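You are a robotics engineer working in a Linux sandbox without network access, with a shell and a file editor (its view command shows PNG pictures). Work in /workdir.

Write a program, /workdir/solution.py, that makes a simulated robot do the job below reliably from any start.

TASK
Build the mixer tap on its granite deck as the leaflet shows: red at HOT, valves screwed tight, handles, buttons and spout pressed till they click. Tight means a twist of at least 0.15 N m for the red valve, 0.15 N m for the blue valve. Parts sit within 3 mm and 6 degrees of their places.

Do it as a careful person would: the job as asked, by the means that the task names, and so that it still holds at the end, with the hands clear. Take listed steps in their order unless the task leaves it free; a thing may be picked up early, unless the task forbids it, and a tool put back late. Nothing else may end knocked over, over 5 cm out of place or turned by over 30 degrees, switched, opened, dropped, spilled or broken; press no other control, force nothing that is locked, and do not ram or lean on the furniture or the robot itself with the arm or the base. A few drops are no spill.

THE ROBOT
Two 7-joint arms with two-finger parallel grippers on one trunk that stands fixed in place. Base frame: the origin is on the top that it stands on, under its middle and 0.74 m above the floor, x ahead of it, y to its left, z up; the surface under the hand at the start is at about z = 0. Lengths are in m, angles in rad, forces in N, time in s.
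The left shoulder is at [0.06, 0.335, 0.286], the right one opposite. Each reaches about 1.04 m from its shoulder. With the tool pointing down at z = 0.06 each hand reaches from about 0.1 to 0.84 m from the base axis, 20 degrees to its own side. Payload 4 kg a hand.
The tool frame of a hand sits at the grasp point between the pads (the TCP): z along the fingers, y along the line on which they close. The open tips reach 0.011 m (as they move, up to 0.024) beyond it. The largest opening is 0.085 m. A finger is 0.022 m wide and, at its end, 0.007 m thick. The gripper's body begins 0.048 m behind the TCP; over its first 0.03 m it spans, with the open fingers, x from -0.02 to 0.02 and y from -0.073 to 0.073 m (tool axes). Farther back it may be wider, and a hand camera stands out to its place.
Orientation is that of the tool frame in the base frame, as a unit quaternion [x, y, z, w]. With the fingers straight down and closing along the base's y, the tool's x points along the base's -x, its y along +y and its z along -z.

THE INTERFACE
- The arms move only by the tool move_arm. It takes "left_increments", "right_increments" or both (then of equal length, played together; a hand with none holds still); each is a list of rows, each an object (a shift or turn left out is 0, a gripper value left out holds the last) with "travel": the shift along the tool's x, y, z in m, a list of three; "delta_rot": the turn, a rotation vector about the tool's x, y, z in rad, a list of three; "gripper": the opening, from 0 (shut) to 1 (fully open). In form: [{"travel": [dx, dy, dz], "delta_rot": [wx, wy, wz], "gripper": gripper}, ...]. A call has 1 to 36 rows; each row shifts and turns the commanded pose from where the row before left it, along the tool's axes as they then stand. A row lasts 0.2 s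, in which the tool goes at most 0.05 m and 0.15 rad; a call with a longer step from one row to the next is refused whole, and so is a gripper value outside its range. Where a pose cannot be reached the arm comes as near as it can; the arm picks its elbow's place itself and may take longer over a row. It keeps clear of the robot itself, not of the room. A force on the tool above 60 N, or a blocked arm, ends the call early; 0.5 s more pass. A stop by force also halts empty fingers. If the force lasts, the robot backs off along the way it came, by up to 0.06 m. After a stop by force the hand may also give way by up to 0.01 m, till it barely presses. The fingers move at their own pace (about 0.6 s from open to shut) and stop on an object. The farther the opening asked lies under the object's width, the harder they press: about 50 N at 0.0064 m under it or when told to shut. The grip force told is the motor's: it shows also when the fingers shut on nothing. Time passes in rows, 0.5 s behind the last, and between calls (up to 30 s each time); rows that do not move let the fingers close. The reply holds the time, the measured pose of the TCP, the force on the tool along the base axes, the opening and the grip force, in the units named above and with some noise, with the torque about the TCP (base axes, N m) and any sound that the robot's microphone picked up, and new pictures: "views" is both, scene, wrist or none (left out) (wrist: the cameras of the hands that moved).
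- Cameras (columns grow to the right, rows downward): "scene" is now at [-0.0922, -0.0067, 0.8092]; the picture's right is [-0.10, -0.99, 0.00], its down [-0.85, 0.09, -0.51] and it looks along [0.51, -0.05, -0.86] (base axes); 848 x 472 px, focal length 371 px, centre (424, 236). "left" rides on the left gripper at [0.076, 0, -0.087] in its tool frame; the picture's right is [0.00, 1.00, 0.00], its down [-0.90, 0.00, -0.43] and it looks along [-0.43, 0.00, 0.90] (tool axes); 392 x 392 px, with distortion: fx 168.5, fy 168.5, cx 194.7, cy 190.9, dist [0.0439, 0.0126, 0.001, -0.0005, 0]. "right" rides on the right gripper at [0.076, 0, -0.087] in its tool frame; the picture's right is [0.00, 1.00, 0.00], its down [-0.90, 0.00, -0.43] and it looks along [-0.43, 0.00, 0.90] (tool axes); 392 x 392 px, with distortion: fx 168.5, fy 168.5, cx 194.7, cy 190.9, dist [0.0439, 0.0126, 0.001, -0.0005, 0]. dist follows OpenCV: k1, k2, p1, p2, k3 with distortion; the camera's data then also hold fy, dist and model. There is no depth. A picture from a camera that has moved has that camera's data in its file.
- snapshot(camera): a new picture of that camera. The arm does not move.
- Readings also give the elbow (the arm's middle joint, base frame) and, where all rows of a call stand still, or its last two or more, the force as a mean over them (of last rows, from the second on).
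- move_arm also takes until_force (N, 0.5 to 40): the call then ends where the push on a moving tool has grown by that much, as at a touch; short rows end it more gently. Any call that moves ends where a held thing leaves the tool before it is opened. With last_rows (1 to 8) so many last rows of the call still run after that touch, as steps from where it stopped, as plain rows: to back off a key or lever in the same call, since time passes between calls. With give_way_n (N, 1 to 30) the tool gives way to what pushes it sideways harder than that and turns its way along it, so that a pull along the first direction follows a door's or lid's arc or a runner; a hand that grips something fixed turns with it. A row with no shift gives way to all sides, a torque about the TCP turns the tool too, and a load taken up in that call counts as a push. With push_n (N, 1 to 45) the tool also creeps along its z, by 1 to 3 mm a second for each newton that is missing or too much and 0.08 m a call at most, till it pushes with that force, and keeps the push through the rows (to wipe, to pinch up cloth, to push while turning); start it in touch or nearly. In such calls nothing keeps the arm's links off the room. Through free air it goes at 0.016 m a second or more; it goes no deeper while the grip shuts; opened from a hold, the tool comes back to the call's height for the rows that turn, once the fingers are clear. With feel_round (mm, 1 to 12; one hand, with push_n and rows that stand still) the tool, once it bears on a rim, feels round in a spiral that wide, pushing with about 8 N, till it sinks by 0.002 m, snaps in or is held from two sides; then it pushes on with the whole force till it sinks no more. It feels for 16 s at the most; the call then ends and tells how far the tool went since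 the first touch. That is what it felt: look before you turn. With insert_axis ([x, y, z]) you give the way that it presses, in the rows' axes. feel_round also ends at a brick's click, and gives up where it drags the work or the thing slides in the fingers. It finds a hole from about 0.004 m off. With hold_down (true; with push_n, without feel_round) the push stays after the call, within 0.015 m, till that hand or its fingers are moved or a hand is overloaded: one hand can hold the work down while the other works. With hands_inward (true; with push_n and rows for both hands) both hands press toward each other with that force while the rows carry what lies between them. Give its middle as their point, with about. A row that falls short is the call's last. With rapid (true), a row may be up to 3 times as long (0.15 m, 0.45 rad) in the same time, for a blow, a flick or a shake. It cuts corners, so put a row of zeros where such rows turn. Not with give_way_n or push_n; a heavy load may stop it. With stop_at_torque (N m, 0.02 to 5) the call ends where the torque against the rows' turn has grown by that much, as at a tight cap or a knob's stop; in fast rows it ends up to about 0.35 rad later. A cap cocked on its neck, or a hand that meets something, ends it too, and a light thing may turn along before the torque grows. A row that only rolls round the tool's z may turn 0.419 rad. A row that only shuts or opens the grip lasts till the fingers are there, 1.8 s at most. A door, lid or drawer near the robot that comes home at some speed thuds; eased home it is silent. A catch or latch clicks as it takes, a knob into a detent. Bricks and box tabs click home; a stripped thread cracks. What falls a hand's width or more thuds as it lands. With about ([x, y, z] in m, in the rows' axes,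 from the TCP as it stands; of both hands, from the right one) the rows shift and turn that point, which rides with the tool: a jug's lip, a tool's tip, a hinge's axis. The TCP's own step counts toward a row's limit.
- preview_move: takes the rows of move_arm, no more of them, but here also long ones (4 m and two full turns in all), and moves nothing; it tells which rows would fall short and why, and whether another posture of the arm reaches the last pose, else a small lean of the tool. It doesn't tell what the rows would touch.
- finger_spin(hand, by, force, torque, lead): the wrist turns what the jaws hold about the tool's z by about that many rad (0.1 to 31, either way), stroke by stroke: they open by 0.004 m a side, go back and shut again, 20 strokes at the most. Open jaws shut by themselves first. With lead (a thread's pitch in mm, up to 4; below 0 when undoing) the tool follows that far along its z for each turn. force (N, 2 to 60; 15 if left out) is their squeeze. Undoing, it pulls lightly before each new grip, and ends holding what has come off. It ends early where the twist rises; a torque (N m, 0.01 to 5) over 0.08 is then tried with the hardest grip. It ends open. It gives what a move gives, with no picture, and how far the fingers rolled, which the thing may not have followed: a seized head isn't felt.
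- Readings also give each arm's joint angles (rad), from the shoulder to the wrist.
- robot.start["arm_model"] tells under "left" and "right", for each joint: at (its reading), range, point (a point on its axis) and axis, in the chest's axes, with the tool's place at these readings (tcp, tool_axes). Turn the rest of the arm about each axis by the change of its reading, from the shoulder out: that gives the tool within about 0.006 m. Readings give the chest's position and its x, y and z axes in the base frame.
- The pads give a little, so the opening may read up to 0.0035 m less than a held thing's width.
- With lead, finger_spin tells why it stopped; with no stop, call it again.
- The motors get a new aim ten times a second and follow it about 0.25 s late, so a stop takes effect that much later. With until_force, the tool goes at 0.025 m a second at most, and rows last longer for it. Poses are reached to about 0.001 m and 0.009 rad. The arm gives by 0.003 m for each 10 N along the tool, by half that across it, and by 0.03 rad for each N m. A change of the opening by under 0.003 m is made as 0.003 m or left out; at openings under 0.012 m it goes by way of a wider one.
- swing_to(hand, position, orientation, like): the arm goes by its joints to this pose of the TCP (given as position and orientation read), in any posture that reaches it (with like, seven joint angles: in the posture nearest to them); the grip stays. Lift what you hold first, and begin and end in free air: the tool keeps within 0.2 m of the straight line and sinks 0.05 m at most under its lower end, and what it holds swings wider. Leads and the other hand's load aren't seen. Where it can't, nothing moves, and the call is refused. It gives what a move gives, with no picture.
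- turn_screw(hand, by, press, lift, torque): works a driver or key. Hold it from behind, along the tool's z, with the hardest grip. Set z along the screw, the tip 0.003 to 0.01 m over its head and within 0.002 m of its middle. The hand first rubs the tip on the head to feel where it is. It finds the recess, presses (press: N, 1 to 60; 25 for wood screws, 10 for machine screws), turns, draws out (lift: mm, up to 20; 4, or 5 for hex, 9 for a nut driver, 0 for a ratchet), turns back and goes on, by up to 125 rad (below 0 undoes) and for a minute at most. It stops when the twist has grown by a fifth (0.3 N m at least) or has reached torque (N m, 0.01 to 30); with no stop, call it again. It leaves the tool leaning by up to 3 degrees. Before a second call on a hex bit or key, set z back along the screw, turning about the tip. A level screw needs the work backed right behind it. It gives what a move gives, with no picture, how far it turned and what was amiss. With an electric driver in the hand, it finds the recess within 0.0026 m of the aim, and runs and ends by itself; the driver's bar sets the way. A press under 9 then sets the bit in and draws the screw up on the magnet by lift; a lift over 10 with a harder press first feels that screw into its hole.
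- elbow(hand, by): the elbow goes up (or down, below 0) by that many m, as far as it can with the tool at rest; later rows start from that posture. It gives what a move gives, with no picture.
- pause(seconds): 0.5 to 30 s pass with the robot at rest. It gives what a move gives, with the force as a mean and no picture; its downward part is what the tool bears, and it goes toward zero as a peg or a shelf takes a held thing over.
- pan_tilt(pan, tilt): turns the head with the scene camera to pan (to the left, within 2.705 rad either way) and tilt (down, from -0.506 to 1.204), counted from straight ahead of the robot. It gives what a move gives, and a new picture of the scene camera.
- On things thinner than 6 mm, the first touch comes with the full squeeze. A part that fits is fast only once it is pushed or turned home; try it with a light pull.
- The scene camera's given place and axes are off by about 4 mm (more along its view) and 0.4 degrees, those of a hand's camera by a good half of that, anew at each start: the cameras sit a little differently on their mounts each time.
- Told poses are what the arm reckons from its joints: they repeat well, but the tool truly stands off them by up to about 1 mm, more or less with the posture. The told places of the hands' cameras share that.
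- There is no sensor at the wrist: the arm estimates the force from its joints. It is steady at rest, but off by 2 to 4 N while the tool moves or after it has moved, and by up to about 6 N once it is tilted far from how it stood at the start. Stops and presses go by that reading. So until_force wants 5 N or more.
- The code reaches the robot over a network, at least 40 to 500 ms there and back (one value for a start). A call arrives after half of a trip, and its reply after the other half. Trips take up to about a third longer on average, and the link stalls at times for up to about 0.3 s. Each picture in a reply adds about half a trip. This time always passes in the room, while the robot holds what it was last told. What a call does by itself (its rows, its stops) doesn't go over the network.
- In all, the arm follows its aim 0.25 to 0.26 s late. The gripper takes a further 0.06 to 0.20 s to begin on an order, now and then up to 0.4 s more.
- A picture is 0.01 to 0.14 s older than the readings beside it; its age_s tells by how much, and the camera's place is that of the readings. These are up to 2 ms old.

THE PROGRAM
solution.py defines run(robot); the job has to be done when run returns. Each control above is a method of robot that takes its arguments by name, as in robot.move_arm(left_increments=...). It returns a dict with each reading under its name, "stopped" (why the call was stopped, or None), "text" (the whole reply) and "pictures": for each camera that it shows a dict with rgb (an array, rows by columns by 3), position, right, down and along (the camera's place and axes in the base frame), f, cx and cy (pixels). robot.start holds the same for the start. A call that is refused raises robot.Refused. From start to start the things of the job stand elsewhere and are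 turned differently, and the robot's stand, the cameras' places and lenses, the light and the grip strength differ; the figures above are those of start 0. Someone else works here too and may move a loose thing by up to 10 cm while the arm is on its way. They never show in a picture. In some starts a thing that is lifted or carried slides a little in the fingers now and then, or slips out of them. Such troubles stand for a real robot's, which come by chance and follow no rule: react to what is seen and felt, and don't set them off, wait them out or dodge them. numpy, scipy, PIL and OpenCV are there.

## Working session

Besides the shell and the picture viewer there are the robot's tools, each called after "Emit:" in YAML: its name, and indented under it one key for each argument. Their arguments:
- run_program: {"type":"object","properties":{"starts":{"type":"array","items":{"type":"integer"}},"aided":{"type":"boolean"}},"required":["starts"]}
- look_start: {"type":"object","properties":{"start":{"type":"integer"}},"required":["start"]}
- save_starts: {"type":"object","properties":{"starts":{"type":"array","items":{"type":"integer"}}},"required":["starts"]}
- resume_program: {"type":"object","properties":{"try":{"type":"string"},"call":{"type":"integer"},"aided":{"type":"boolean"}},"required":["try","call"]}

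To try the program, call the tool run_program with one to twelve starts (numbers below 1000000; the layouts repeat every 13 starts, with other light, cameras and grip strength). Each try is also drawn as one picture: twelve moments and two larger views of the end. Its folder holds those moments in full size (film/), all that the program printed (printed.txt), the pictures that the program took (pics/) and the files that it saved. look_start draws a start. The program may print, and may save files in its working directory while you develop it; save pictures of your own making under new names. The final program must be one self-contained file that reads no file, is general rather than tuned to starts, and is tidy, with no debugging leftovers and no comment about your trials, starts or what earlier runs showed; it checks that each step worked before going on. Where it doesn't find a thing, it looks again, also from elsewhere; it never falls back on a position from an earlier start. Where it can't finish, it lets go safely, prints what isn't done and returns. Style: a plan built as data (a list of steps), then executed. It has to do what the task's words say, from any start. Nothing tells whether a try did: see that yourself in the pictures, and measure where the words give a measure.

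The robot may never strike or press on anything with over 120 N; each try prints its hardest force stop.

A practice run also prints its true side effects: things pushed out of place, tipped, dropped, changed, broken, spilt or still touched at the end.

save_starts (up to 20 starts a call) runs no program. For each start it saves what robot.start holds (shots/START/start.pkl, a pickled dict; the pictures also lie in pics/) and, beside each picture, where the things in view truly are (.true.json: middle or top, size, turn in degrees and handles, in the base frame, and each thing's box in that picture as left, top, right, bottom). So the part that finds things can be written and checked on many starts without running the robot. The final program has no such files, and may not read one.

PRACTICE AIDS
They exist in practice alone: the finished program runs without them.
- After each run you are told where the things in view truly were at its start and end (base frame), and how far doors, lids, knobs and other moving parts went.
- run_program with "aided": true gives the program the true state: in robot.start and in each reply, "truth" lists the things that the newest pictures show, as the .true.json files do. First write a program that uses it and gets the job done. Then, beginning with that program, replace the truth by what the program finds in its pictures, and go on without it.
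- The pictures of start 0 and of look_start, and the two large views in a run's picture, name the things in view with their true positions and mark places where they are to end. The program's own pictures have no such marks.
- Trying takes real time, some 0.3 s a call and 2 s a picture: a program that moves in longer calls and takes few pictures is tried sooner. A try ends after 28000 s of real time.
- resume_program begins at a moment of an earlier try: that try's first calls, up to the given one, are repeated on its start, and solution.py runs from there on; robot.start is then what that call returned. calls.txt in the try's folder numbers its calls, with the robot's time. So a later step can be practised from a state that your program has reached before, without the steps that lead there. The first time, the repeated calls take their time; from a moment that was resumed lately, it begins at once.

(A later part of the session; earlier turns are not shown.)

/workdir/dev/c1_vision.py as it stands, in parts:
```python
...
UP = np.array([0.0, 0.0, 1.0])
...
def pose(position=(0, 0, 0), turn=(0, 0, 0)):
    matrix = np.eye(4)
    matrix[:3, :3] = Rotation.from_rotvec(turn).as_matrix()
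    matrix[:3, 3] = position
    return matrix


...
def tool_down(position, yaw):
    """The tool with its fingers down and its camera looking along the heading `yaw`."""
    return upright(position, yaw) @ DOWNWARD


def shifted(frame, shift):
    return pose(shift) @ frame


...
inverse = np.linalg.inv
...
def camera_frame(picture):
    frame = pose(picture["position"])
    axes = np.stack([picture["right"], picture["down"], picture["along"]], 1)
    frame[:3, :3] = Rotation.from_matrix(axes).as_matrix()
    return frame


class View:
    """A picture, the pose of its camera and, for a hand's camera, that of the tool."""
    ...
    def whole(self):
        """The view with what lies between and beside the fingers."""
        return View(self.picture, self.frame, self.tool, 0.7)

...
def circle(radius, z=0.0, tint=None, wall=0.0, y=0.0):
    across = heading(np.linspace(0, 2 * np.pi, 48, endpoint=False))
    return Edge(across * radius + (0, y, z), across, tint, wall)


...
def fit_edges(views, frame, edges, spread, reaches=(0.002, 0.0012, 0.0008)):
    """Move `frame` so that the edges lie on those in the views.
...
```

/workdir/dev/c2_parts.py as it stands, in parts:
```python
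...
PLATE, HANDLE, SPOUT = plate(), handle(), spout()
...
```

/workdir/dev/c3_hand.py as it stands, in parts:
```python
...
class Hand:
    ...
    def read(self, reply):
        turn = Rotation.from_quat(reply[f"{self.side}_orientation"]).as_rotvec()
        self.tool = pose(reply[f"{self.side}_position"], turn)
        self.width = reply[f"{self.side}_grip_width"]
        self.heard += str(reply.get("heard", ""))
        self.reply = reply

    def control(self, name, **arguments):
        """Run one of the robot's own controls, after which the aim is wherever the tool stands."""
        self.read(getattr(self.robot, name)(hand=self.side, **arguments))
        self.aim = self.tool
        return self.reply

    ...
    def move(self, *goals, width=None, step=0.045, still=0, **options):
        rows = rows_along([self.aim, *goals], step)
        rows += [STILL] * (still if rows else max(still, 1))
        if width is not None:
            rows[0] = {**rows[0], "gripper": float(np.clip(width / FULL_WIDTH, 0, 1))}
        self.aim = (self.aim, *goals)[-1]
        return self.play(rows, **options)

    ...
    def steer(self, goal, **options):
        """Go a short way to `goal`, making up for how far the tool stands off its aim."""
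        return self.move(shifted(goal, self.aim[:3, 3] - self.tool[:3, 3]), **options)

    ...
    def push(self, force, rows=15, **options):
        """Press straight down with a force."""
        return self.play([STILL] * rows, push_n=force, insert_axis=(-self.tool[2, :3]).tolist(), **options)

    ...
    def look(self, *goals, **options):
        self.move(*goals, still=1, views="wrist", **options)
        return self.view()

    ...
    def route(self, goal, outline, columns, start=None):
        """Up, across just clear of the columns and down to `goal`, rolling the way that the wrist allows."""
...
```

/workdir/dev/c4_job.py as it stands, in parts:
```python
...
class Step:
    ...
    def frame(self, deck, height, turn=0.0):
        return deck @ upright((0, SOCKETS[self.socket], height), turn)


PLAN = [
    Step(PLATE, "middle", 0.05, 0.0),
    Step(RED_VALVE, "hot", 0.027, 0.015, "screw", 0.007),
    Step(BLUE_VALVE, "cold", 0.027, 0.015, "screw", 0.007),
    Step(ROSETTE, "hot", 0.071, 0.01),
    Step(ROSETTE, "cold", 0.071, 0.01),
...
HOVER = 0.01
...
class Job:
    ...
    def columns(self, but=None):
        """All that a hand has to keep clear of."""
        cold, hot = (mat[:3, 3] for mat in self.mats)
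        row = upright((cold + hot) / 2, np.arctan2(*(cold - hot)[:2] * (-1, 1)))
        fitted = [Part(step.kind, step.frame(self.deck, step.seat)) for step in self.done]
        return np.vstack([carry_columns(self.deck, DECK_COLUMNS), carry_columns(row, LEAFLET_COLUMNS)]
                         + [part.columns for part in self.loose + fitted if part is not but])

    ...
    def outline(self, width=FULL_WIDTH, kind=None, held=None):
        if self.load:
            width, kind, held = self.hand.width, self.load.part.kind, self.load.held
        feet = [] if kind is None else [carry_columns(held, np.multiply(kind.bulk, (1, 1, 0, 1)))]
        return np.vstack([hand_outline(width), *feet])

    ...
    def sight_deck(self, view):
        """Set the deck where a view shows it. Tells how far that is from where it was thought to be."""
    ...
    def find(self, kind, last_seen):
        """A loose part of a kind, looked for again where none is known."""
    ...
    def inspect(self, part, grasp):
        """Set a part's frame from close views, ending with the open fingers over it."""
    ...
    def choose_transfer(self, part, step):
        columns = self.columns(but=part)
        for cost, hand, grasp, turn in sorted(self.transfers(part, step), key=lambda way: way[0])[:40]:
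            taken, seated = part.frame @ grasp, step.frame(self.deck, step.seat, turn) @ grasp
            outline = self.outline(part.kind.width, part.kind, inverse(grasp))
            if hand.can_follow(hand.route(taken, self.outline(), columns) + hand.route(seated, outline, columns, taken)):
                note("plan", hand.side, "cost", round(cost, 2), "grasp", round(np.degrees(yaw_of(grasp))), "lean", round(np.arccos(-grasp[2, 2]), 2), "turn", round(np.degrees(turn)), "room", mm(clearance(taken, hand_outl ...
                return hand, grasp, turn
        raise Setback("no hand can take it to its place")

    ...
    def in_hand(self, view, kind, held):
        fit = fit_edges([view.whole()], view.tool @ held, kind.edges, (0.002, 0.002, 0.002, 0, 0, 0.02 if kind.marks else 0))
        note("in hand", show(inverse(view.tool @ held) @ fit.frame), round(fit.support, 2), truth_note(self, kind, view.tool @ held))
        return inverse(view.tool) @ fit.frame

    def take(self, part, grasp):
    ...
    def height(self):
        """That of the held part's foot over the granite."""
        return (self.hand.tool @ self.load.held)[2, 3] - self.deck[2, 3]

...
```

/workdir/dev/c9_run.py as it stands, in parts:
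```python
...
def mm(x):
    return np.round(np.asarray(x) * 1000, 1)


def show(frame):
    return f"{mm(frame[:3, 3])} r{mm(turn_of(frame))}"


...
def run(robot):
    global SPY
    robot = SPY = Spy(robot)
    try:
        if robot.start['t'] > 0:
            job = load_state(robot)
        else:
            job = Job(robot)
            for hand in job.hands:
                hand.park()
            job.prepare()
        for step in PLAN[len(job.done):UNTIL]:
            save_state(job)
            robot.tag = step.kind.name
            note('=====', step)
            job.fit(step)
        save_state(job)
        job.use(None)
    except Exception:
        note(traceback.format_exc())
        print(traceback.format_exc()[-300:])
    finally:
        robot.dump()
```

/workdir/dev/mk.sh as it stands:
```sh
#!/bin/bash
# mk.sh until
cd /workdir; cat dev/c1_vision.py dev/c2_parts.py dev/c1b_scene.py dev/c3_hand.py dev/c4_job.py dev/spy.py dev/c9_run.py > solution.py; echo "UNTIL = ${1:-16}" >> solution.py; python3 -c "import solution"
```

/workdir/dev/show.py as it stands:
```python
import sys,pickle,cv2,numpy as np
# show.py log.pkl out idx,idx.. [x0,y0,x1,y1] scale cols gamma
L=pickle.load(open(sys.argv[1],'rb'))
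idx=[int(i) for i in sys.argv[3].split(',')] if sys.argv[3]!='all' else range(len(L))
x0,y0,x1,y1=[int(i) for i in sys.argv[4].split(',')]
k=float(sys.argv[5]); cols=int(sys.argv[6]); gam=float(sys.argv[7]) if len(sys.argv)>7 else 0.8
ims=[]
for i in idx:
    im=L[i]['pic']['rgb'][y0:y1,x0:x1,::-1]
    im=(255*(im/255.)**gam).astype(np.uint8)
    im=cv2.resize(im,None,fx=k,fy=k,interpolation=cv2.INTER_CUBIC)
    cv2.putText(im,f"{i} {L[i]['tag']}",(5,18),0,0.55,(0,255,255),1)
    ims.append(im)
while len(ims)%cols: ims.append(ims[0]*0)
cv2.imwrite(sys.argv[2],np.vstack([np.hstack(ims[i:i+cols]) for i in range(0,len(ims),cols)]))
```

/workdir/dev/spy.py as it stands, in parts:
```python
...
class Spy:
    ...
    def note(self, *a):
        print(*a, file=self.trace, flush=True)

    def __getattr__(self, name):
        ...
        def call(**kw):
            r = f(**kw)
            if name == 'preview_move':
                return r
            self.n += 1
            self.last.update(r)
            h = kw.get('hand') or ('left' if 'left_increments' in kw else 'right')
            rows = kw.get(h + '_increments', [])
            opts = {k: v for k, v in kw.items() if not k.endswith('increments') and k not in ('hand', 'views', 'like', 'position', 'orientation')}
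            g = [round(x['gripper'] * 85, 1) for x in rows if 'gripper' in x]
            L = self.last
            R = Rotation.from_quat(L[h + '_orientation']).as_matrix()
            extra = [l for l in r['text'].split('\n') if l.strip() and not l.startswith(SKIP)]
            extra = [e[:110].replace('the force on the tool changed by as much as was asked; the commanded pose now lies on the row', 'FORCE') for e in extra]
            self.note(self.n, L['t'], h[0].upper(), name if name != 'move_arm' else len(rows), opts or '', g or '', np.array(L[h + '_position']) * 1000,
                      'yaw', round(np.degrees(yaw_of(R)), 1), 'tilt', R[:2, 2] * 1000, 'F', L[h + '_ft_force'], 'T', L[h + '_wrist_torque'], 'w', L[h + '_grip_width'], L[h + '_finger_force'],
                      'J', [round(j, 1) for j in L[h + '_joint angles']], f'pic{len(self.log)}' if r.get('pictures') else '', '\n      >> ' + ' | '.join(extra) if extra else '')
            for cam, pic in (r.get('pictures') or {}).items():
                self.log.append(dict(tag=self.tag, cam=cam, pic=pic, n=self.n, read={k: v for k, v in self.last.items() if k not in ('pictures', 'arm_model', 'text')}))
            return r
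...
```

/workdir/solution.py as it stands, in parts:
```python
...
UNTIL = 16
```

```bash
cd /workdir; sed -n '/=====/,$p' runs/015_start2/trace.txt | cut -c1-250 | head -60; echo; sed -n '/===== spout/,$p' runs/015_start1/trace.txt | cut -c1-250
```

```text
===== cover plate (middle)
plan right cost 0.02 grasp 90 lean 0.0 turn 180 room 14.9
34 114.4 R 13   [ 381.5 -417.6  116.9] yaw 173.2 tilt [-6.1 -1.6] F [0.5, -0.8, 1.8] T [0.03, 0.14, 0.06] w 0.0852 0.1 J [-0.3, 0.4, 0.0, 2.1, 0.0, 0.6, 0.1] pic27 
A [-1.1 -0.  -0. ] r[-0.  -0.  -1.6] 0.8
35 116.0 R 3  [72.0] [ 445.2 -395.9   57.6] yaw 172.8 tilt [-2.2 -3.9] F [0.6, -1.5, 1.7] T [-0.03, 0.12, -0.14] w 0.0721 0.1 J [-0.2, 0.6, 0.0, 2.0, 0.0, 0.5, 0.0] pic28 
B [-0.2  0.3  0.1] r[-0.  -0.  -1.3] 0.9 AB [-0.2  0.3  0.1] r[-0. -0. -2.] 0.92
truth TRUE [-0.5 -0.2 -0.1] yaw 0 tilt 0
36 117.5 R 3 {'until_force': 10}  [ 445.1 -397.    42.4] yaw 172.8 tilt [-2.1 -1.9] F [0.7, -1.3, 0.8] T [0.03, 0.05, -0.06] w 0.0721 0.0 J [-0.2, 0.6, 0.0, 2.0, -0.0, 0.5, 0.0]  
37 118.4 R 1   [ 444.2 -396.    39.5] yaw 172.8 tilt [-2.1 -1.9] F [-0.6, -1.0, -0.5] T [0.01, -0.09, 0.04] w 0.0721 0.1 J [-0.2, 0.6, 0.0, 2.0, -0.0, 0.5, 0.0]  
38 120.3 R 1  [0.0] [ 444.2 -396.    39.7] yaw 172.8 tilt [-0.1 -2. ] F [-1.4, -0.2, -0.6] T [-0.09, -0.21, 0.06] w 0.0559 44.5 J [-0.2, 0.6, 0.0, 2.0, -0.0, 0.5, 0.0] pic29 
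in hand [0.2 0.1 0. ] r[-0.   0.   0.2] 0.98 TRUE [ 0.1 -0.  -0.3] yaw 0 tilt 0
39 121.5 R 2   [ 444.9 -396.3   69.2] yaw 172.8 tilt [-2.1 -1.9] F [0.4, -1.5, -1.1] T [0.14, 0.17, 0.12] w 0.0559 44.5 J [-0.2, 0.6, 0.0, 2.0, 0.0, 0.6, 0.0]  
40 125.5 R 16   [458.3   5.2 155.3] yaw -111.2 tilt [ 2.8 -0.5] F [-0.2, -1.1, -0.8] T [0.07, -0.05, -0.13] w 0.0559 44.4 J [0.5, 0.7, -0.4, 1.5, 0.3, 1.1, 0.3] pic30 
deck [ 0.6 -1.2  1.4] r[-0.  -0.  -1.8]
in hand [ 0.1 -0.3  0.3] r[-0.   0.  -0.2] 0.75 TRUE [-0.3 -0.2  0.1] yaw 0 tilt 0
41 126.7 R 1   [459.    3.1 146.9] yaw -111.2 tilt [4.4 0.6] F [1.0, -0.3, -0.7] T [0.0, 0.2, -0.04] w 0.0559 44.9 J [0.5, 0.7, -0.4, 1.5, 0.3, 1.0, 0.3]  
42 127.7 R 1   [458.9   4.3 144.4] yaw -111.2 tilt [4.4 0.6] F [-0.3, 1.0, 0.4] T [-0.25, -0.02, -0.03] w 0.0559 44.4 J [0.5, 0.7, -0.4, 1.5, 0.3, 1.0, 0.3]  
off [ 0.3 -0.3  1. ] r[-1.8  4.1 -3.3]
43 130.6 R 14 {'until_force': 6}  [459.6   4.1 113.1] yaw -111.3 tilt [-1.  -5.6] F [0.4, -1.0, 0.9] T [0.16, 0.06, 0.24] w 0.0559 44.9 J [0.5, 0.7, -0.3, 1.5, 0.3, 1.0, 0.3]  
      >> stopped in row 10 (right hand): the force on the tool changed by as much as was asked; the commanded pose now 
foot 18.7
44 136.4 R 3 {'push_n': 12, 'insert_axis': [0.005557888002559042, -0.001047601911273734, 0.9999840060776903], 'feel_round': 5}  [458.5   4.5 107.5] yaw -111.3 tilt [10.1 -7.7] F [-0.9, -2.5, -0.7] T [0.44, -0.29, 0.24] w 0.0559 44.1 J [0.5, 0.7, -0.3
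      >> the right tool went since the first touch: [-0.0011, 0.0004, -0.0055] | stopped in row 3 (right hand): it sank and bears again, or is held from two sides; the commanded pose is now t
foot 13.1
45 137.8 R 5   [462.2   7.7 166.9] yaw -111.5 tilt [35.4 12. ] F [-0.1, 0.3, 1.5] T [-0.07, 0.06, 0.12] w 0.0 34.6 J [0.5, 0.6, -0.4, 1.5, 0.3, 1.0, 0.3] pic31 
      >> stopped in row 4 (right hand): the held thing left the tool; the commanded pose is now the measured one
Traceback (most recent call last):
  File "solution.py", line 1382, in run
    job.fit(step)
    ~~~~~~~^^^^^^
  File "solution.py", line 1234, in fit
    self.insert(step, turn)
    ~~~~~~~~~~~^^^^^^^^^^^^
  File "solution.py", line 1154, in insert
    raise Setback("it slipped out of the fingers")
<run_path>.Setback: it slipped out of the fingers


===== spout (middle)
plan right cost 0.45 grasp 180 lean 0.0 turn 0 room 77.8
265 721.1 R 12  [85.0] [139.3  24.8 191. ] yaw 132.6 tilt [-0.8 -1.8] F [-0.5, 0.5, -0.6] T [-0.02, -0.25, 0.04] w 0.0851 0.1 J [1.9, 0.3, 0.6, 2.0, -0.2, 0.9, -1.9] pic98 
266 727.0 R 25  [85.0] [147.7  15.4 190.4] yaw -47.3 tilt [-1.3  7.1] F [-1.1, 1.6, -1.3] T [-0.34, -0.35, 0.12] w 0.0851 0.0 J [1.3, 0.3, 0.0, 2.0, -0.0, 0.9, 1.0] pic99 
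A [1.5 0.5 0.3] r[ 13.1 -24.1  27.6] 0.59
267 730.4 R 13  [37.0] [115.7  -6.1 207.3] yaw -136.1 tilt [-43.4 -26.1] F [0.4, 0.0, -0.6] T [0.03, 0.13, 0.12] w 0.0377 0.0 J [1.6, 0.2, 0.2, 2.0, -0.1, 1.0, -0.5] pic100 
B [ 0.9  0.6 -0.3] r[-0.4  0.2 -0.3] 0.44 AB [-0.2  0.2 -0.4] r[-2.2  4.  -0.5] 0.5
truth 
268 734.2 R 15 {'until_force': 10}  [115.2  -6.  137.1] yaw -136.0 tilt [-43.3 -26.2] F [0.5, 0.5, -0.7] T [-0.16, -0.06, 0.25] w 0.0377 0.1 J [1.6, 0.3, 0.3, 2.1, -0.2, 0.8, -0.4]  
269 735.1 R 1   [116.   -5.7 131.9] yaw -135.9 tilt [-43.3 -37. ] F [0.1, -0.1, -0.1] T [-0.08, -0.07, 0.13] w 0.0377 0.1 J [1.6, 0.3, 0.3, 2.1, -0.2, 0.8, -0.4]  
270 736.2 R 1  [0.0] [116.   -5.8 132. ] yaw -135.9 tilt [-43.3 -37. ] F [-0.1, -0.3, 0.8] T [-0.11, -0.1, 0.14] w 0.0207 50.3 J [1.6, 0.3, 0.3, 2.1, -0.2, 0.8, -0.4] pic101 
in hand [-0.5  0.5 -1.2] r[ 0.   0.  -3.1] 0.59 
271 737.4 R 2   [115.1  -5.6 162.5] yaw -135.9 tilt [-43.3 -37. ] F [-0.3, 0.3, -3.8] T [-0.29, -0.14, 0.17] w 0.0207 51.1 J [1.6, 0.3, 0.3, 2.1, -0.1, 0.9, -0.5]  
272 741.5 R 17   [ 440.8 -173.7  251.5] yaw -135.7 tilt [ 3.4 -3. ] F [-0.8, 0.5, -2.0] T [-0.22, -0.15, 0.14] w 0.0207 50.7 J [0.9, 0.3, 0.7, 1.7, -0.2, 1.2, 0.6] pic102 
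deck [ 0.4 -0.1 -0.3] r[-0.   0.   0.3]
in hand [-1.1  0.3 -3.4] r[-0.  0. -5.] 0.42 
273 742.7 R 1   [ 441.7 -173.8  243.4] yaw -135.6 tilt [-1.1 -2.6] F [-1.3, 0.3, 0.9] T [0.0, 0.08, 0.11] w 0.0207 50.1 J [0.9, 0.3, 0.7, 1.7, -0.2, 1.2, 0.6]  
274 743.5 R 1   [ 442.1 -173.1  243.2] yaw -135.7 tilt [ -1.8 -11.5] F [-1.2, -0.6, 4.6] T [-0.13, 0.0, 0.15] w 0.0207 50.7 J [0.9, 0.4, 0.7, 1.7, -0.2, 1.2, 0.6]  
off [ 0.4  0.2 -1.7] r[-5.7 -3.3 -0. ]
275 744.7 R 7 {'until_force': 6}  [ 442.  -173.4  243.2] yaw -135.7 tilt [-3.3 -7.8] F [-1.0, 0.5, -2.0] T [-0.15, -0.07, 0.08] w 0.0207 51.0 J [0.9, 0.3, 0.7, 1.7, -0.2, 1.2, 0.6]  
      >> stopped in row 2 (right hand): the force on the tool changed by as much as was asked; the commanded pose now l
foot 52.7
276 762.0 R 3 {'push_n': 12, 'insert_axis': [0.007820948497583614, -0.0032952423063495597, 0.9999639864228813], 'feel_round': 5}  [ 445.9 -170.5  242.4] yaw -136.1 tilt [-8.2  9.6] F [-2.5, 4.4, 6.2] T [0.12, 0.19, 0.0] w 0.0207 50.8 J [0.8, 0.4, 0.6
      >> the right tool went since the first touch: [0.004, 0.0027, -0.0011]
foot 51.9
277 763.5 R 4   [ 441.2 -175.7  246.2] yaw -136.0 tilt [-4.8 -4.1] F [-0.5, 0.1, -2.0] T [-0.16, -0.12, 0.12] w 0.0207 50.9 J [0.8, 0.3, 0.6, 1.7, -0.2, 1.2, 0.6] pic103 
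deck [-0.5  0.1 -0.3] r[ 0.   0.  -0.2]
in hand [ 1.9 -1.3 -1.9] r[  0.    0.  -11.8] 0.39 
278 764.7 R 1   [ 441.4 -173.2  242. ] yaw -136.0 tilt [-4.8 -4.1] F [-0.3, -0.5, -1.6] T [-0.11, -0.13, 0.2] w 0.0207 50.9 J [0.8, 0.3, 0.6, 1.7, -0.2, 1.2, 0.6]  
279 765.5 R 1   [ 441.4 -173.4  241.8] yaw -136.0 tilt [-4.8 -4.1] F [-0.4, -0.5, -1.7] T [-0.04, -0.19, 0.15] w 0.0207 50.4 J [0.8, 0.3, 0.6, 1.7, -0.2, 1.2, 0.6]  
off [ 0.3  0.  -0.3] r[ 1.7 -0.3  4.3]
280 766.8 R 7 {'until_force': 6}  [ 441.3 -173.6  241.7] yaw -135.9 tilt [-2.2 -5.2] F [-0.5, -0.5, -1.6] T [-0.1, -0.06, 0.17] w 0.0207 51.0 J [0.8, 0.3, 0.6, 1.7, -0.2, 1.2, 0.6]  
      >> stopped in row 3 (right hand): the force on the tool changed by as much as was asked; the commanded pose now l
foot 51.2
281 771.6 R 3 {'push_n': 12, 'insert_axis': [0.005208197911520687, -0.002208083907188592, 0.9999839993919772], 'feel_round': 5}  [ 442.8 -176.1  224.6] yaw -135.8 tilt [-11.1 -15.3] F [-0.4, 0.6, -1.9] T [-0.17, -0.1, 0.1] w 0.0207 50.5 J [0.8, 0.4, 
      >> the right tool went since the first touch: [0.0012, -0.0025, -0.0167] | stopped in row 3 (right hand): it sank and bears again, or is held from two sides; the commanded pose is now t
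foot 34.1
282 775.3 R 15 {'push_n': 20, 'insert_axis': [0.018595692838716028, -0.003247439037940762, 0.9998218112981648]}  [ 444.4 -175.1  224.2] yaw -135.8 tilt [ -6.3 -11.2] F [-1.5, 2.2, 19.2] T [-0.09, 0.16, 0.08] w 0.0207 50.8 J [0.8, 0.4, 0.6, 1.7, -0.2,
foot 33.7
283 779.0 R 15 {'push_n': 32, 'insert_axis': [0.012281595726469273, -0.0036520428113923902, 0.9999179091254017]}  [ 447.8 -172.3  222.9] yaw -135.7 tilt [7.4 3. ] F [0.9, 6.2, 28.7] T [0.01, 0.03, 0.05] w 0.0207 50.2 J [0.8, 0.4, 0.6, 1.7, -0.2, 1.1,
foot 32.4
284 782.7 R 15 {'push_n': 45, 'insert_axis': [-0.0074108086964959265, -0.0030171434973856226, 0.9999679878674018]}  [ 450.9 -170.6  196.9] yaw -135.6 tilt [18.2  3.1] F [5.3, 9.6, 34.7] T [-0.19, -0.05, 0.11] w 0.0207 51.0 J [0.8, 0.4, 0.6, 1.8, -0.2
foot 6.4
285 785.3 R 1  [34.7] [ 451.7 -171.1  197.3] yaw -135.8 tilt [18.9  1.2] F [0.3, 1.0, -0.1] T [-0.3, -0.19, -0.03] w 0.0359 16.9 J [0.8, 0.4, 0.6, 1.8, -0.2, 1.0, 0.6]  
286 787.1 R 7   [ 443.9 -176.4  260.6] yaw -135.9 tilt [ -8.5 -16.4] F [0.4, 0.4, -1.1] T [-0.02, -0.06, -0.01] w 0.0348 0.2 J [0.8, 0.3, 0.6, 1.7, -0.2, 1.2, 0.6] pic104 
      >> stopped in row 7 (right hand): the held thing left the tool; the commanded pose is now the measured one
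deck [-0.  -0.1 -0.4] r[-0.  -0.  -0.9]
check [ 0.1  0.1 -0.4] r[ 0.   0.  22.2] 0.46 
SAVED at call 286
287 788.8 R 3   [ 444.9 -175.2  380.2] yaw -135.9 tilt [ -8.5 -16.4] F [-0.6, 0.4, -1.5] T [-0.14, -0.06, 0.09] w 0.0348 0.1 J [0.8, 0.3, 0.6, 1.3, -0.1, 1.6, 0.5]  
288 792.9 R swing_to   [ 419.7 -540.4  399.8] yaw -118.5 tilt [-4.5 -0.3] F [-0.3, 1.7, 0.0] T [-0.24, -0.16, 0.13] w 0.0348 0.0 J [-0.5, 0.2, 0.1, 1.3, -0.0, 1.6, 1.6]  
```

View /workdir/runs/015_start1/film.png

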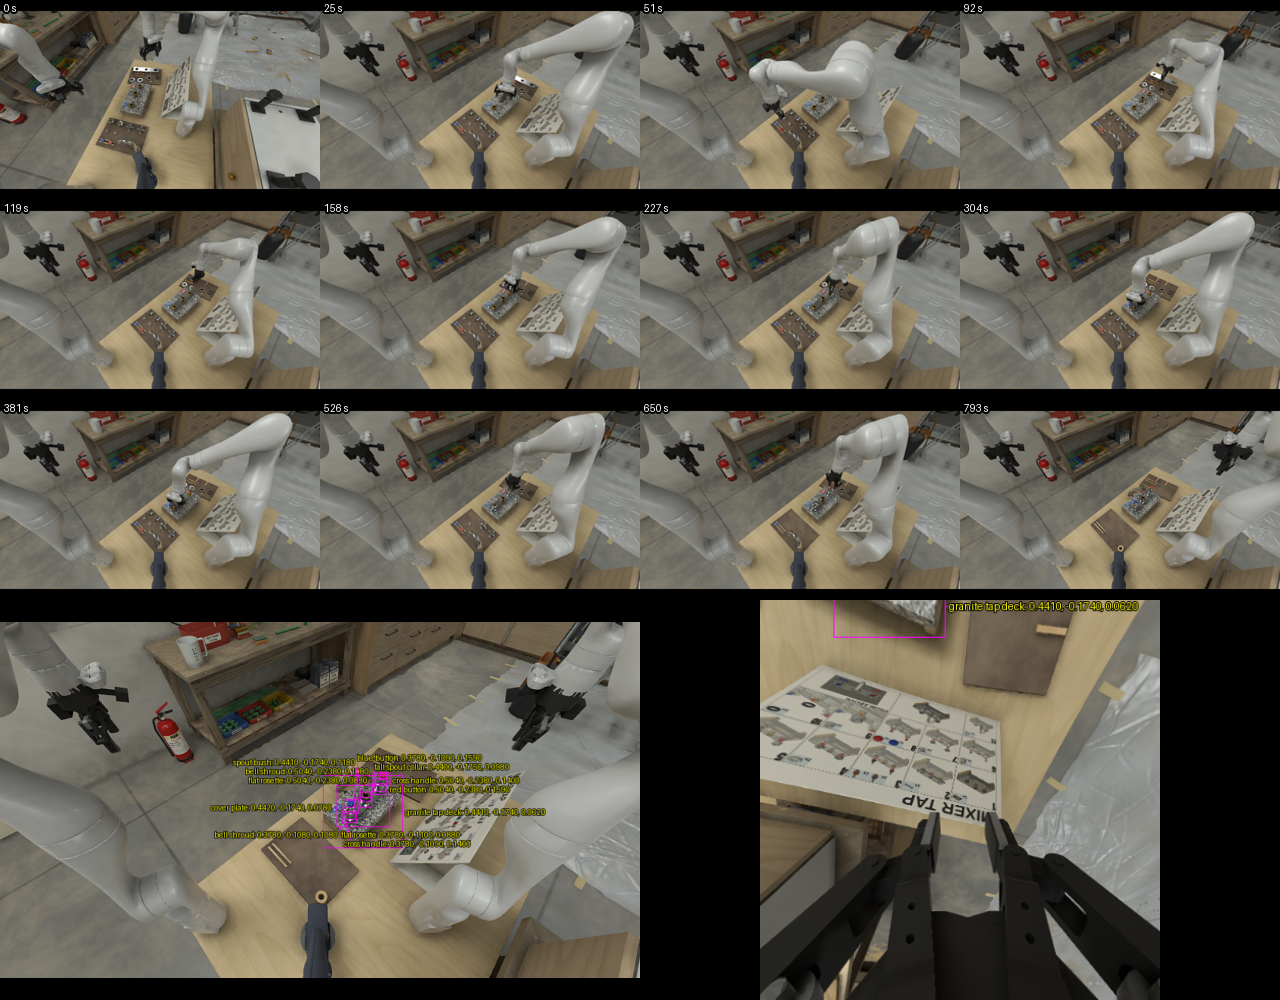

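```bash
cd /workdir; cat > dev/notes.py <<'E'
import sys,re
# notes.py trace [first step] [last step] : one line per step
txt=open(sys.argv[1]).read().split('=====')
lo=int(sys.argv[2]) if len(sys.argv)>2 else 0; hi=int(sys.argv[3]) if len(sys.argv)>3 else 99
for i,b in enumerate(txt):
    if not lo<=i<=hi: continue
    out=[]
    for l in b.split('\n'):
        if re.match(r'\d+ [\d.]+ [LR] ',l) or not l.strip(): continue
        if l.startswith('      >>'):
            l=l.strip()[3:]
            l=' '.join(re.findall(r'heard: [a-z, ]+|held thing left|out of reach|leant on[^|]*|twist at the wrist rose|hold nothing|slid[^|]*|force above|blocked',l))
            if not l: continue
            l='<'+l+'>'
        l=re.sub(r' r\[\s*-?0\.\s+-?0\.\s+-?0\.\s*\]','',l); l=re.sub(r'r\[\s*-?0\.\s+-?0\.\s+','r[',l)
        l=re.sub(r'\s+',' ',l).replace('[ ','[').replace(' ]',']').replace('. ',' ').replace('.]',']').replace(' yaw 0 tilt 0','').replace('SAVED at call','@')
        out.append(l.strip())
    print(i,' | '.join(out))
E
python3 dev/notes.py runs/015_start1/trace.txt 0 15 | sed 's/| A [^|]*\] \(0\.[0-9]*\) | B [^|]*\] \(0\.[0-9]*\) AB[^|]*\] \(0\.[0-9]*\)/| \1 \2 \3/; s/| deck [^|]*//g; s/| truth [^|]*//'; python3 dev/show.py runs/015_start1/log.pkl /tmp/a.png 98,99,100,101,102,103,104,97 0,0,392,392 1 4
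```

```text
0 deck [441.2 -173.4 72.8] r[772.7] 0.59 | found [('cover plate', [712.0, -400.0], 1.18), ('sleeve', [326.0, 112.0], 0.97), ('sleeve', [284.0, 72.0], 0.97), ('blue button', [280.0, 157.0], 0.97), ('red button', [238.0, 118.0], 0.89), ('red valve', [683.0, -330.0], 0.87), ('rosette', [673.0, -232.0], 0.86), ('rosette', [628.0, -294.0], 0.86), ('blue valve', [724.0, -273.0], 0.85), ('collar', [589.0, -365.0], 0.81), ('cross handle', [206.0, -85.0], 0.79), ('shroud', [323.0, 15.0], 0.78), ('cross handle', [264.0, -30.0], 0.74), ('spout', [110.0, -11.0], 0.73), ('shroud', [374.0, 64.0], 0.72), ('bush', [576.0, -443.0], 0.7)] missing [] | @ 21
1 cover plate (middle) | plan right cost 0.25 grasp 90 lean 0.0 turn 0 room 14.3 | 0.76 0.69 0.72 | in hand [0.4 -0.1 0] r[0.4] 0.91 TRUE [0.1 0.5 0.4] | in hand [0.6 -0 -0.1] r[-4.9] 0.79 TRUE [-0.1 0.7 -0.2] | off [-0.5 0.5 0.3] r[-0.1 3.6 3.2] | foot 26.4 | foot 0.3 | check [0.9 -0.1 -0.9] r[8] 0.42 TRUE [0.2 -1 0.2] | @ 34
2 red valve (hot) | plan right cost 0.12 grasp 150 lean 0.0 turn 300 room 11.9 | 0.75 0.67 0.67 | in hand [0.5 -0.5 -0.1] 0.48 TRUE [0.2 -0.2 -0.3] | in hand [0.8 -0.8 -0.5] 0.5 TRUE [0.1 0.1 -0.7] | off [-0.1 0 -0.5] r[-2 -0.4 -2.3] | foot 22.9 | <twist at the wrist rose> | turned 24.5 | check [-0 -0.2 -0.7] 0.67 TRUE [-0 -0.4 0.2] yaw 29 tilt 0 | @ 72
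3 blue valve (cold) | plan right cost 0.19 grasp 150 lean 0.0 turn 330 room 10.5 | 0.67 0.71 0.58 | in hand [0.4 0.1 -0.3] 0.4 TRUE [-0.4 -0.4 -0.3] | in hand [1.3 -0.2 -0.8] 0.42 TRUE [-0.5 0.3 -0.8] yaw -1 tilt 0 | off [0.3 -0.4 -1.1] r[1 -1.6 -0.6] | foot 23.2 | <twist at the wrist rose> | turned 24.5 | check [0.2 0.2 0.2] 0.58 TRUE [-0.5 0.4 0.2] yaw -30 tilt 0 | @ 110
4 rosette (hot) | plan right cost 0.11 grasp 150 lean 0.0 turn 300 room 27.4 | 0.9 0.89 0.84 | in hand [0.1 0.2 -0.1] 0.88 TRUE [-0.2 0.5 -0.2] | in hand [0.6 0.1 0.4] 0.71 TRUE [-0.9 0.2 0.3] | off [0.4 -0.8 0.2] r[2.6 -6 0.4] | foot 10.5 | check [0.5 -0 0.8] 0.45 TRUE [0.1 -0.4 0.2] yaw 30 tilt 0 | @ 122
5 rosette (cold) | plan right cost 0.18 grasp 120 lean 0.0 turn 0 room 8.3 | 0.92 0.84 0.8 | in hand [0.2 0.2 -0.9] 0.84 TRUE [-0.9 0 -0.7] | in hand [0.5 -0.3 0.1] 0.59 TRUE [-0.2 0 -0.6] | off [0.5 0.6 -0.1] r[2.1 1.4 3.8] | foot 11.1 | check [-0.5 -0.1 1.3] 0.46 TRUE [-1.1 -0.6 0.2] | @ 134
6 shroud (hot) | plan right cost 0.1 grasp 180 lean 0.0 turn 270 room 20.3 | 0.86 0.73 0.81 | in hand [1.3 0.5 1.4] 0.86 TRUE [-0.8 -0.6 -0.3] yaw 2 tilt 0 | in hand [1.6 0.4 1.8] 0.88 TRUE [-0.2 -0.2 0] yaw 1 tilt 0 | off [-0.8 0.9 0.6] r[-0.4 -0.7 3] | foot 20.6 | check [0.6 -0.3 0.3] 0.7 TRUE [-0.2 -0.4 0.2] | @ 146
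7 shroud (cold) | plan right cost 0.19 grasp -150 lean nan turn 270 room 8.7 | 0.69 0.78 0.75 | in hand [0.7 0.9 1.3] 0.84 TRUE [-1 -0.8 -0.2] yaw 1 tilt 0 | in hand [0.8 0.8 1.4] 0.86 TRUE [-0.6 -0.9 -0] yaw 1 tilt 0 | off [-0.4 -0.8 -0.2] r[2.8 -0.4 4.6] | foot 20.6 | check [0.7 0.3 -0.1] 0.41 TRUE [0.4 1.2 0.2] yaw 2 tilt 0 | @ 158
8 sleeve (hot) | plan right cost 0.11 grasp -150 lean nan turn 240 room 18.1 | 0.94 0.92 0.89 | in hand [-0.2 0.3 -0.1] 0.55 TRUE [-0.8 -0.5 -0.2] yaw 8 tilt 0 | in hand [-1.1 0.1 -0.1] 0.73 TRUE [-0.2 -1 0.8] yaw 8 tilt 0 | off [-0.3 0.6 0.1] r[-1.8 -1.7 -0.9] | foot 68.7 | foot 49.7 | check [0.1 -0.2 -1.3] 0.53 TRUE [0.1 -0.3 0.2] yaw -21 tilt 0 | @ 171
9 sleeve (cold) | plan right cost 0.18 grasp -150 lean nan turn 270 room 18.3 | 0.99 0.9 0.86 | in hand [-0.3 0.3 0.8] 0.59 TRUE [-0.5 -1.1 0.1] yaw 7 tilt 0 | in hand [-0.2 0.4 0.8] 0.69 TRUE [-0.5 -1.2 -0] yaw 7 tilt 0 | off [0.5 -0.5 -0.9] r[2 -1.8 -0.4] | foot 68.9 | foot 50.2 | check [-0.1 0.3 2.5] 0.52 TRUE [-0.3 0 0.2] yaw 7 tilt 0 | @ 184
10 cross handle (hot) | plan right cost 0.24 grasp -135 lean 0.0 turn 270 room 16.9 | 0.62 0.53 0.53 | in hand [-0.4 -0.2 -1.1] r[-14.5] 0.5 TRUE [0 0.5 -0.1] yaw 1 tilt 2 | in hand [1.4 1.5 0.2] r[-7.4] 0.52 TRUE [0.6 -0.1 -0.4] yaw 1 tilt 2 | off [0.5 -0 0.1] r[-4.2 2.5 -0.5] | foot 52.3 | foot 51.1 | <heard: snap> | foot 50.2 | check [-0.2 -0.2 -1.7] r[-20.1] 0.52 TRUE [0.2 -0.4 0.5] yaw 1 tilt 0 | @ 198
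11 cross handle (cold) | plan right cost 0.27 grasp -135 lean 0.0 turn 270 room 15.9 | A [-0.6 -0.3 0] r[-34.7] 0.34 | found [('cross handle', [205.0, -86.0, 9.0], 0.64)] | plan right cost 0.27 grasp -135 lean 0.0 turn 270 room 15.9 | 0.39 0.55 0.42 | in hand [-1.1 -0.8 -1.2] r[-3.4] 0.58 TRUE [-0 -0.6 0.4] yaw -1 tilt 0 | in hand [0 -0.8 -0.6] r[-12.8] 0.47 TRUE [-0.1 -0.2 -0.3] | off [-0.4 -0.6 0.8] r[2 -0 -4] | foot 51.7 | foot 51.5 | <heard: snap> | foot 50.1 | check [0.1 -0 -0.9] r[-23.2] 0.51 TRUE [-0.3 0.2 0.5] | @ 216
12 red button (hot) | plan right cost 0.1 grasp -150 lean nan turn 240 room 25.9 | 0.5 0.52 0.48 | in hand [-0.1 1.2 -0.4] 0.42 TRUE [-0.1 -0.8 -0.9] yaw 1 tilt 0 | in hand [-0.1 -1.1 -0.3] 0.35 TRUE [-0.7 -0.5 -0.9] yaw 1 tilt 0 | off [-0.2 -0.3 0.1] r[-1 -0.3 -3.2] | <heard: snap > | foot 79.0 | check [-1.1 -0 -0] 0.44 TRUE [0.1 -0.3 1.2] yaw -29 tilt 0 | @ 228
13 blue button (cold) | plan right cost 0.18 grasp -150 lean nan turn 270 room 84.6 | 0.62 0.58 0.53 | in hand [-0.9 0.9 -0.2] 0.5 TRUE [-0.6 -0.7 -0.6] yaw 1 tilt 0 | in hand [0.4 -1.1 0.7] 0.52 TRUE [0.1 -0.2 -0.6] yaw 1 tilt 0 | off [-0.5 0.1 -0.1] r[-0.4 -2.8 -3.6] | <heard: snap > | foot 78.8 | check [-0.3 0.1 2] 0.33 TRUE [-0.3 0.5 1.2] yaw 1 tilt 0 | @ 240
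14 collar (middle) | plan right cost 0.14 grasp 120 lean 0.0 turn 330 room 19.9 | 0.79 0.55 0.68 | in hand [-0.3 0.9 -1.7] 0.8 TRUE [-0.3 -0.5 -0.3] | in hand [-0.3 1.6 -2.1] 0.61 TRUE [-0.6 0.2 -0.4] | off [-0.2 -0.5 0] r[-1.5 0.6 -0.6] | foot 10.6 | check [0.5 0.1 -0.1] 0.38 TRUE [-0.3 -0.3 0.2] yaw -30 tilt 0 | @ 252
15 bush (middle) | plan right cost 0.14 grasp 120 lean 0.0 turn 330 room 29.4 | 0.56 0.76 0.53 | in hand [0.5 -0.5 0.1] 0.74 TRUE [-0.5 -0 -0.4] | in hand [0.4 0.1 -0.2] 0.78 TRUE [-0.2 0.5 -0.3] yaw 0 tilt 1 | off [-0.2 -0.6 -0.8] r[-0.9 2 -0.5] | foot 40.7 | check [-0.4 0 0.2] 0.6 TRUE [-0.2 -0.1 0.2] yaw -30 tilt 0 | @ 264
```

View /tmp/a.png

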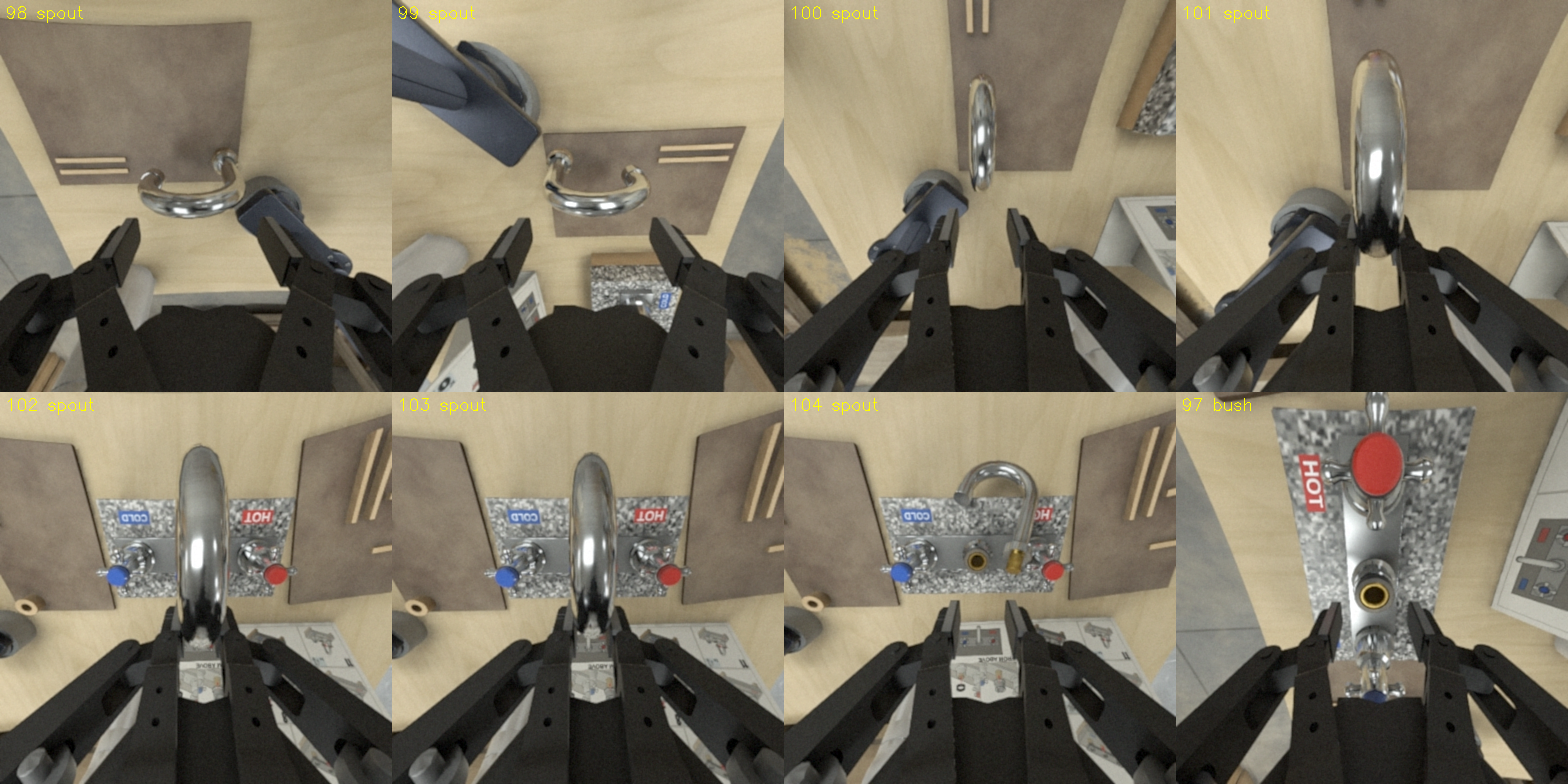

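```bash
cd /workdir; grep -n "^264 " runs/015_start1/trace.txt | cut -c1-40; grep -n " 71[0-9]\.\| 72[0-2]\." runs/015_start1/calls.txt | cut -c1-100 | head -12; python3 - <<'E'
s=open('dev/spy.py').read()
s=s.replace('''            if name == 'preview_move':
                return r
            self.n += 1
''','''            self.n += 1
            if name == 'preview_move':
                if 'every row' not in r['text']:
                    self.note('preview', r['text'][:150])
                return r
''')
s=s.replace("if not k.endswith('increments') and k not in ('hand', 'views', 'like', 'position', 'orientation')}","if not k.endswith('increments') and k not in ('hand', 'views', 'like', 'position', 'orientation', 'insert_axis', 'lead', 'by')}")
s=s.replace("'J', [round(j, 1) for j in L[h + '_joint angles']]","'J7', round(L[h + '_joint angles'][6], 1)")
s=s.replace("extra = [e[:110].replace('the force on the tool changed by as much as was asked; the commanded pose now lies on the row', 'FORCE') for e in extra]","extra = [e.split('; the commanded pose')[0].replace('the force on the tool changed by as much as was asked', 'FORCE')[:140] for e in extra]")
open('dev/spy.py','w').write(s)
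s=open('dev/c4_job.py').read()
s=s.replace('round(np.arccos(-grasp[2, 2]), 2)','round(grasp[2, 0], 2)')
open('dev/c4_job.py','w').write(s)
E
```

```text
503:264 717.3 R 3   [ 441.3 -173.4  166.
310:310 711.1 s move_arm
311:311 712.2 s move_arm
312:312 713.1 s move_arm
313:313 714.9 s move_arm
314:314 716.0 s move_arm
315:315 717.3 s move_arm
316:316 717.8 s preview_move
317:317 718.0 s preview_move
318:318 721.1 s move_arm
319:319 721.4 s preview_move
```

```bash
cd /workdir; cat > dev/x1.py <<'E'


def experiment(job):
    step = PLAN[15]
    part = job.find(SPOUT, None)
    hand, grasp, turn = job.choose_transfer(part, step)
    job.inspect(part, grasp)
    job.take(part, grasp)
    load = job.load
    at = lambda h: step.frame(job.deck, h, turn) @ inverse(load.held)
    view = hand.look(*hand.route(at(step.entry + HOVER), job.outline(), job.columns()))
    job.sight_deck(view)
    job.in_hand(view, SPOUT, load.held)
    left = job.hands[0]
    watch = job.deck @ tool_down((0.075, 0.125, 0.13), np.radians(-90 - 30)) @ pose(turn=(0, -np.radians(78), 0))
    up = shifted(watch @ pose((0, 0, -0.04)), 0.12 * UP)
    left.control('swing_to', position=up[:3, 3].tolist(), orientation=Rotation.from_matrix(up[:3, :3]).as_quat().tolist())
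    left.aim = up
    left.move(watch)

    def watch_it(tag):
        SPY.tag = tag
        v = View(*(lambda p: (p, camera_frame(p)))(SPY.snapshot(camera='left')['pictures']['left']), left.tool).whole()
        f = hand.tool @ load.held
        fit = fit_edges([v], f, SPOUT.edges, (0.004, 0.0005, 0.004, 0.005, 0.06, 0.01), (0.006, 0.004, 0.002, 0.001))
        stub = fit_edges([v], job.deck, [circle(0.009, 0.05), circle(0.018, 0.05)], (0.002, 0.0003, 0.002, 0, 0, 0))
        note('WATCH', tag, 'vs held', show(inverse(f) @ fit.frame), round(fit.support, 2), 'in deck', show(inverse(job.deck) @ fit.frame), 'stub', show(inverse(job.deck) @ stub.frame), round(stub.support, 2))
        return fit.frame, stub.frame
    f, stub = watch_it('hover')
    load.held = inverse(hand.tool) @ shifted(f, (job.deck - stub)[:3, 3])
    hand.steer(at(step.entry + 0.005))
    hand.steer(at(step.entry + 0.004))
    watch_it('entry')
    hand.steer(at(step.seat - 0.006), step=0.004, until_force=6)
    note('foot', mm(job.height()))
    watch_it('stop')
    if job.height() > 0.045:
        hand.push(12, 3, feel_round=5)
        watch_it('felt')
    for force in (15, 15):
        hand.move(shifted(hand.aim, -0.012 * UP), step=0.002, until_force=force + (force > 0) * 10 * ('pushed' in SPY.tag))
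        note('foot', mm(job.height()))
        watch_it('pushed')
        if 'snap' in hand.heard:
            break
E
python3 - <<'E'
s=open('/workdir/dev/c9_run.py').read()
s=s.replace("        for step in PLAN[len(job.done):UNTIL]:","        if 'experiment' in globals():\n            return experiment(job)\n        for step in PLAN[len(job.done):UNTIL]:")
open('/workdir/dev/c9_run.py','w').write(s)
E
sed -i 's#dev/c9_run.py >#dev/c9_run.py $2 >#' dev/mk.sh; dev/mk.sh 16 dev/x1.py
```

```text
(no output)
```

Emit:
resume_program:
  try: "015_start1"
  call: 315
  aided: true

```text
start 1: the program ran to its end; ended at 760 s after 23 calls; force stops 0; side effects: mixer spout is still touched; picture: runs/016_start1/film.png
truly, at the start (base frame, m): granite tap deck middle [0.441, -0.174, 0.062], turned 134.0 degrees; cover plate middle [0.712, -0.401, 0.022], turned -126.0 degrees; flat rosette middle [0.673, -0.233, 0.014], turned 144.0 degrees; bell shroud middle [0.374, 0.062, 0.024], turned 133.0 degrees; spline sleeve middle [0.327, 0.112, 0.017], turned 133.0 degrees; flat rosette middle [0.628, -0.294, 0.014], turned 144.0 degrees; bell shroud middle [0.323, 0.014, 0.024], turned 133.0 degrees; spline sleeve middle [0.283, 0.071, 0.017], turned 133.0 degrees; tall spout collar middle [0.589, -0.366, 0.024], turned 144.0 degrees; spout bush middle [0.575, -0.443, 0.014], turned 144.0 degrees; red valve middle [0.683, -0.33, 0.04], turned 144.0 degrees; cross handle middle [0.263, -0.031, 0.026], turned 133.0 degrees; red button middle [0.239, 0.118, 0.018], turned 133.0 degrees; blue valve middle [0.725, -0.274, 0.04], turned 144.0 degrees; cross handle middle [0.205, -0.087, 0.026], turned 133.0 degrees; blue button middle [0.28,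 0.157, 0.018], turned 133.0 degrees
truly, at the end (base frame, m): granite tap deck middle [0.441, -0.174, 0.062], turned 134.0 degrees; cover plate middle [0.442, -0.174, 0.078], turned 134.0 degrees; flat rosette middle [0.504, -0.238, 0.088], turned 75.0 degrees; bell shroud middle [0.504, -0.238, 0.108], turned 45.0 degrees; flat rosette middle [0.378, -0.11, 0.088], turned 134.0 degrees; bell shroud middle [0.378, -0.108, 0.108], turned 46.0 degrees; tall spout collar middle [0.441, -0.173, 0.098], turned 104.0 degrees; spout bush middle [0.441, -0.174, 0.118], turned 104.0 degrees; cross handle middle [0.504, -0.238, 0.14], turned 45.0 degrees; red button middle [0.504, -0.238, 0.159], turned 15.0 degrees; cross handle middle [0.378, -0.109, 0.14], turned 44.0 degrees; blue button middle [0.378, -0.109, 0.159], turned 45.0 degrees; swan neck spout middle [0.472, -0.145, 0.185], turned 134.0 degrees; handle board middle [0.243, 0.033, 0.016], turned 134.0 degrees; mixer tap leaflet middle [0.318, -0.466, 0.133], turned 136.0 degrees; valve board middle [0.66, -0.362, 0.012], turned 144.0 degrees
resumed /workdir/state/015_start1_264.npy 0.0003316624790355453
```

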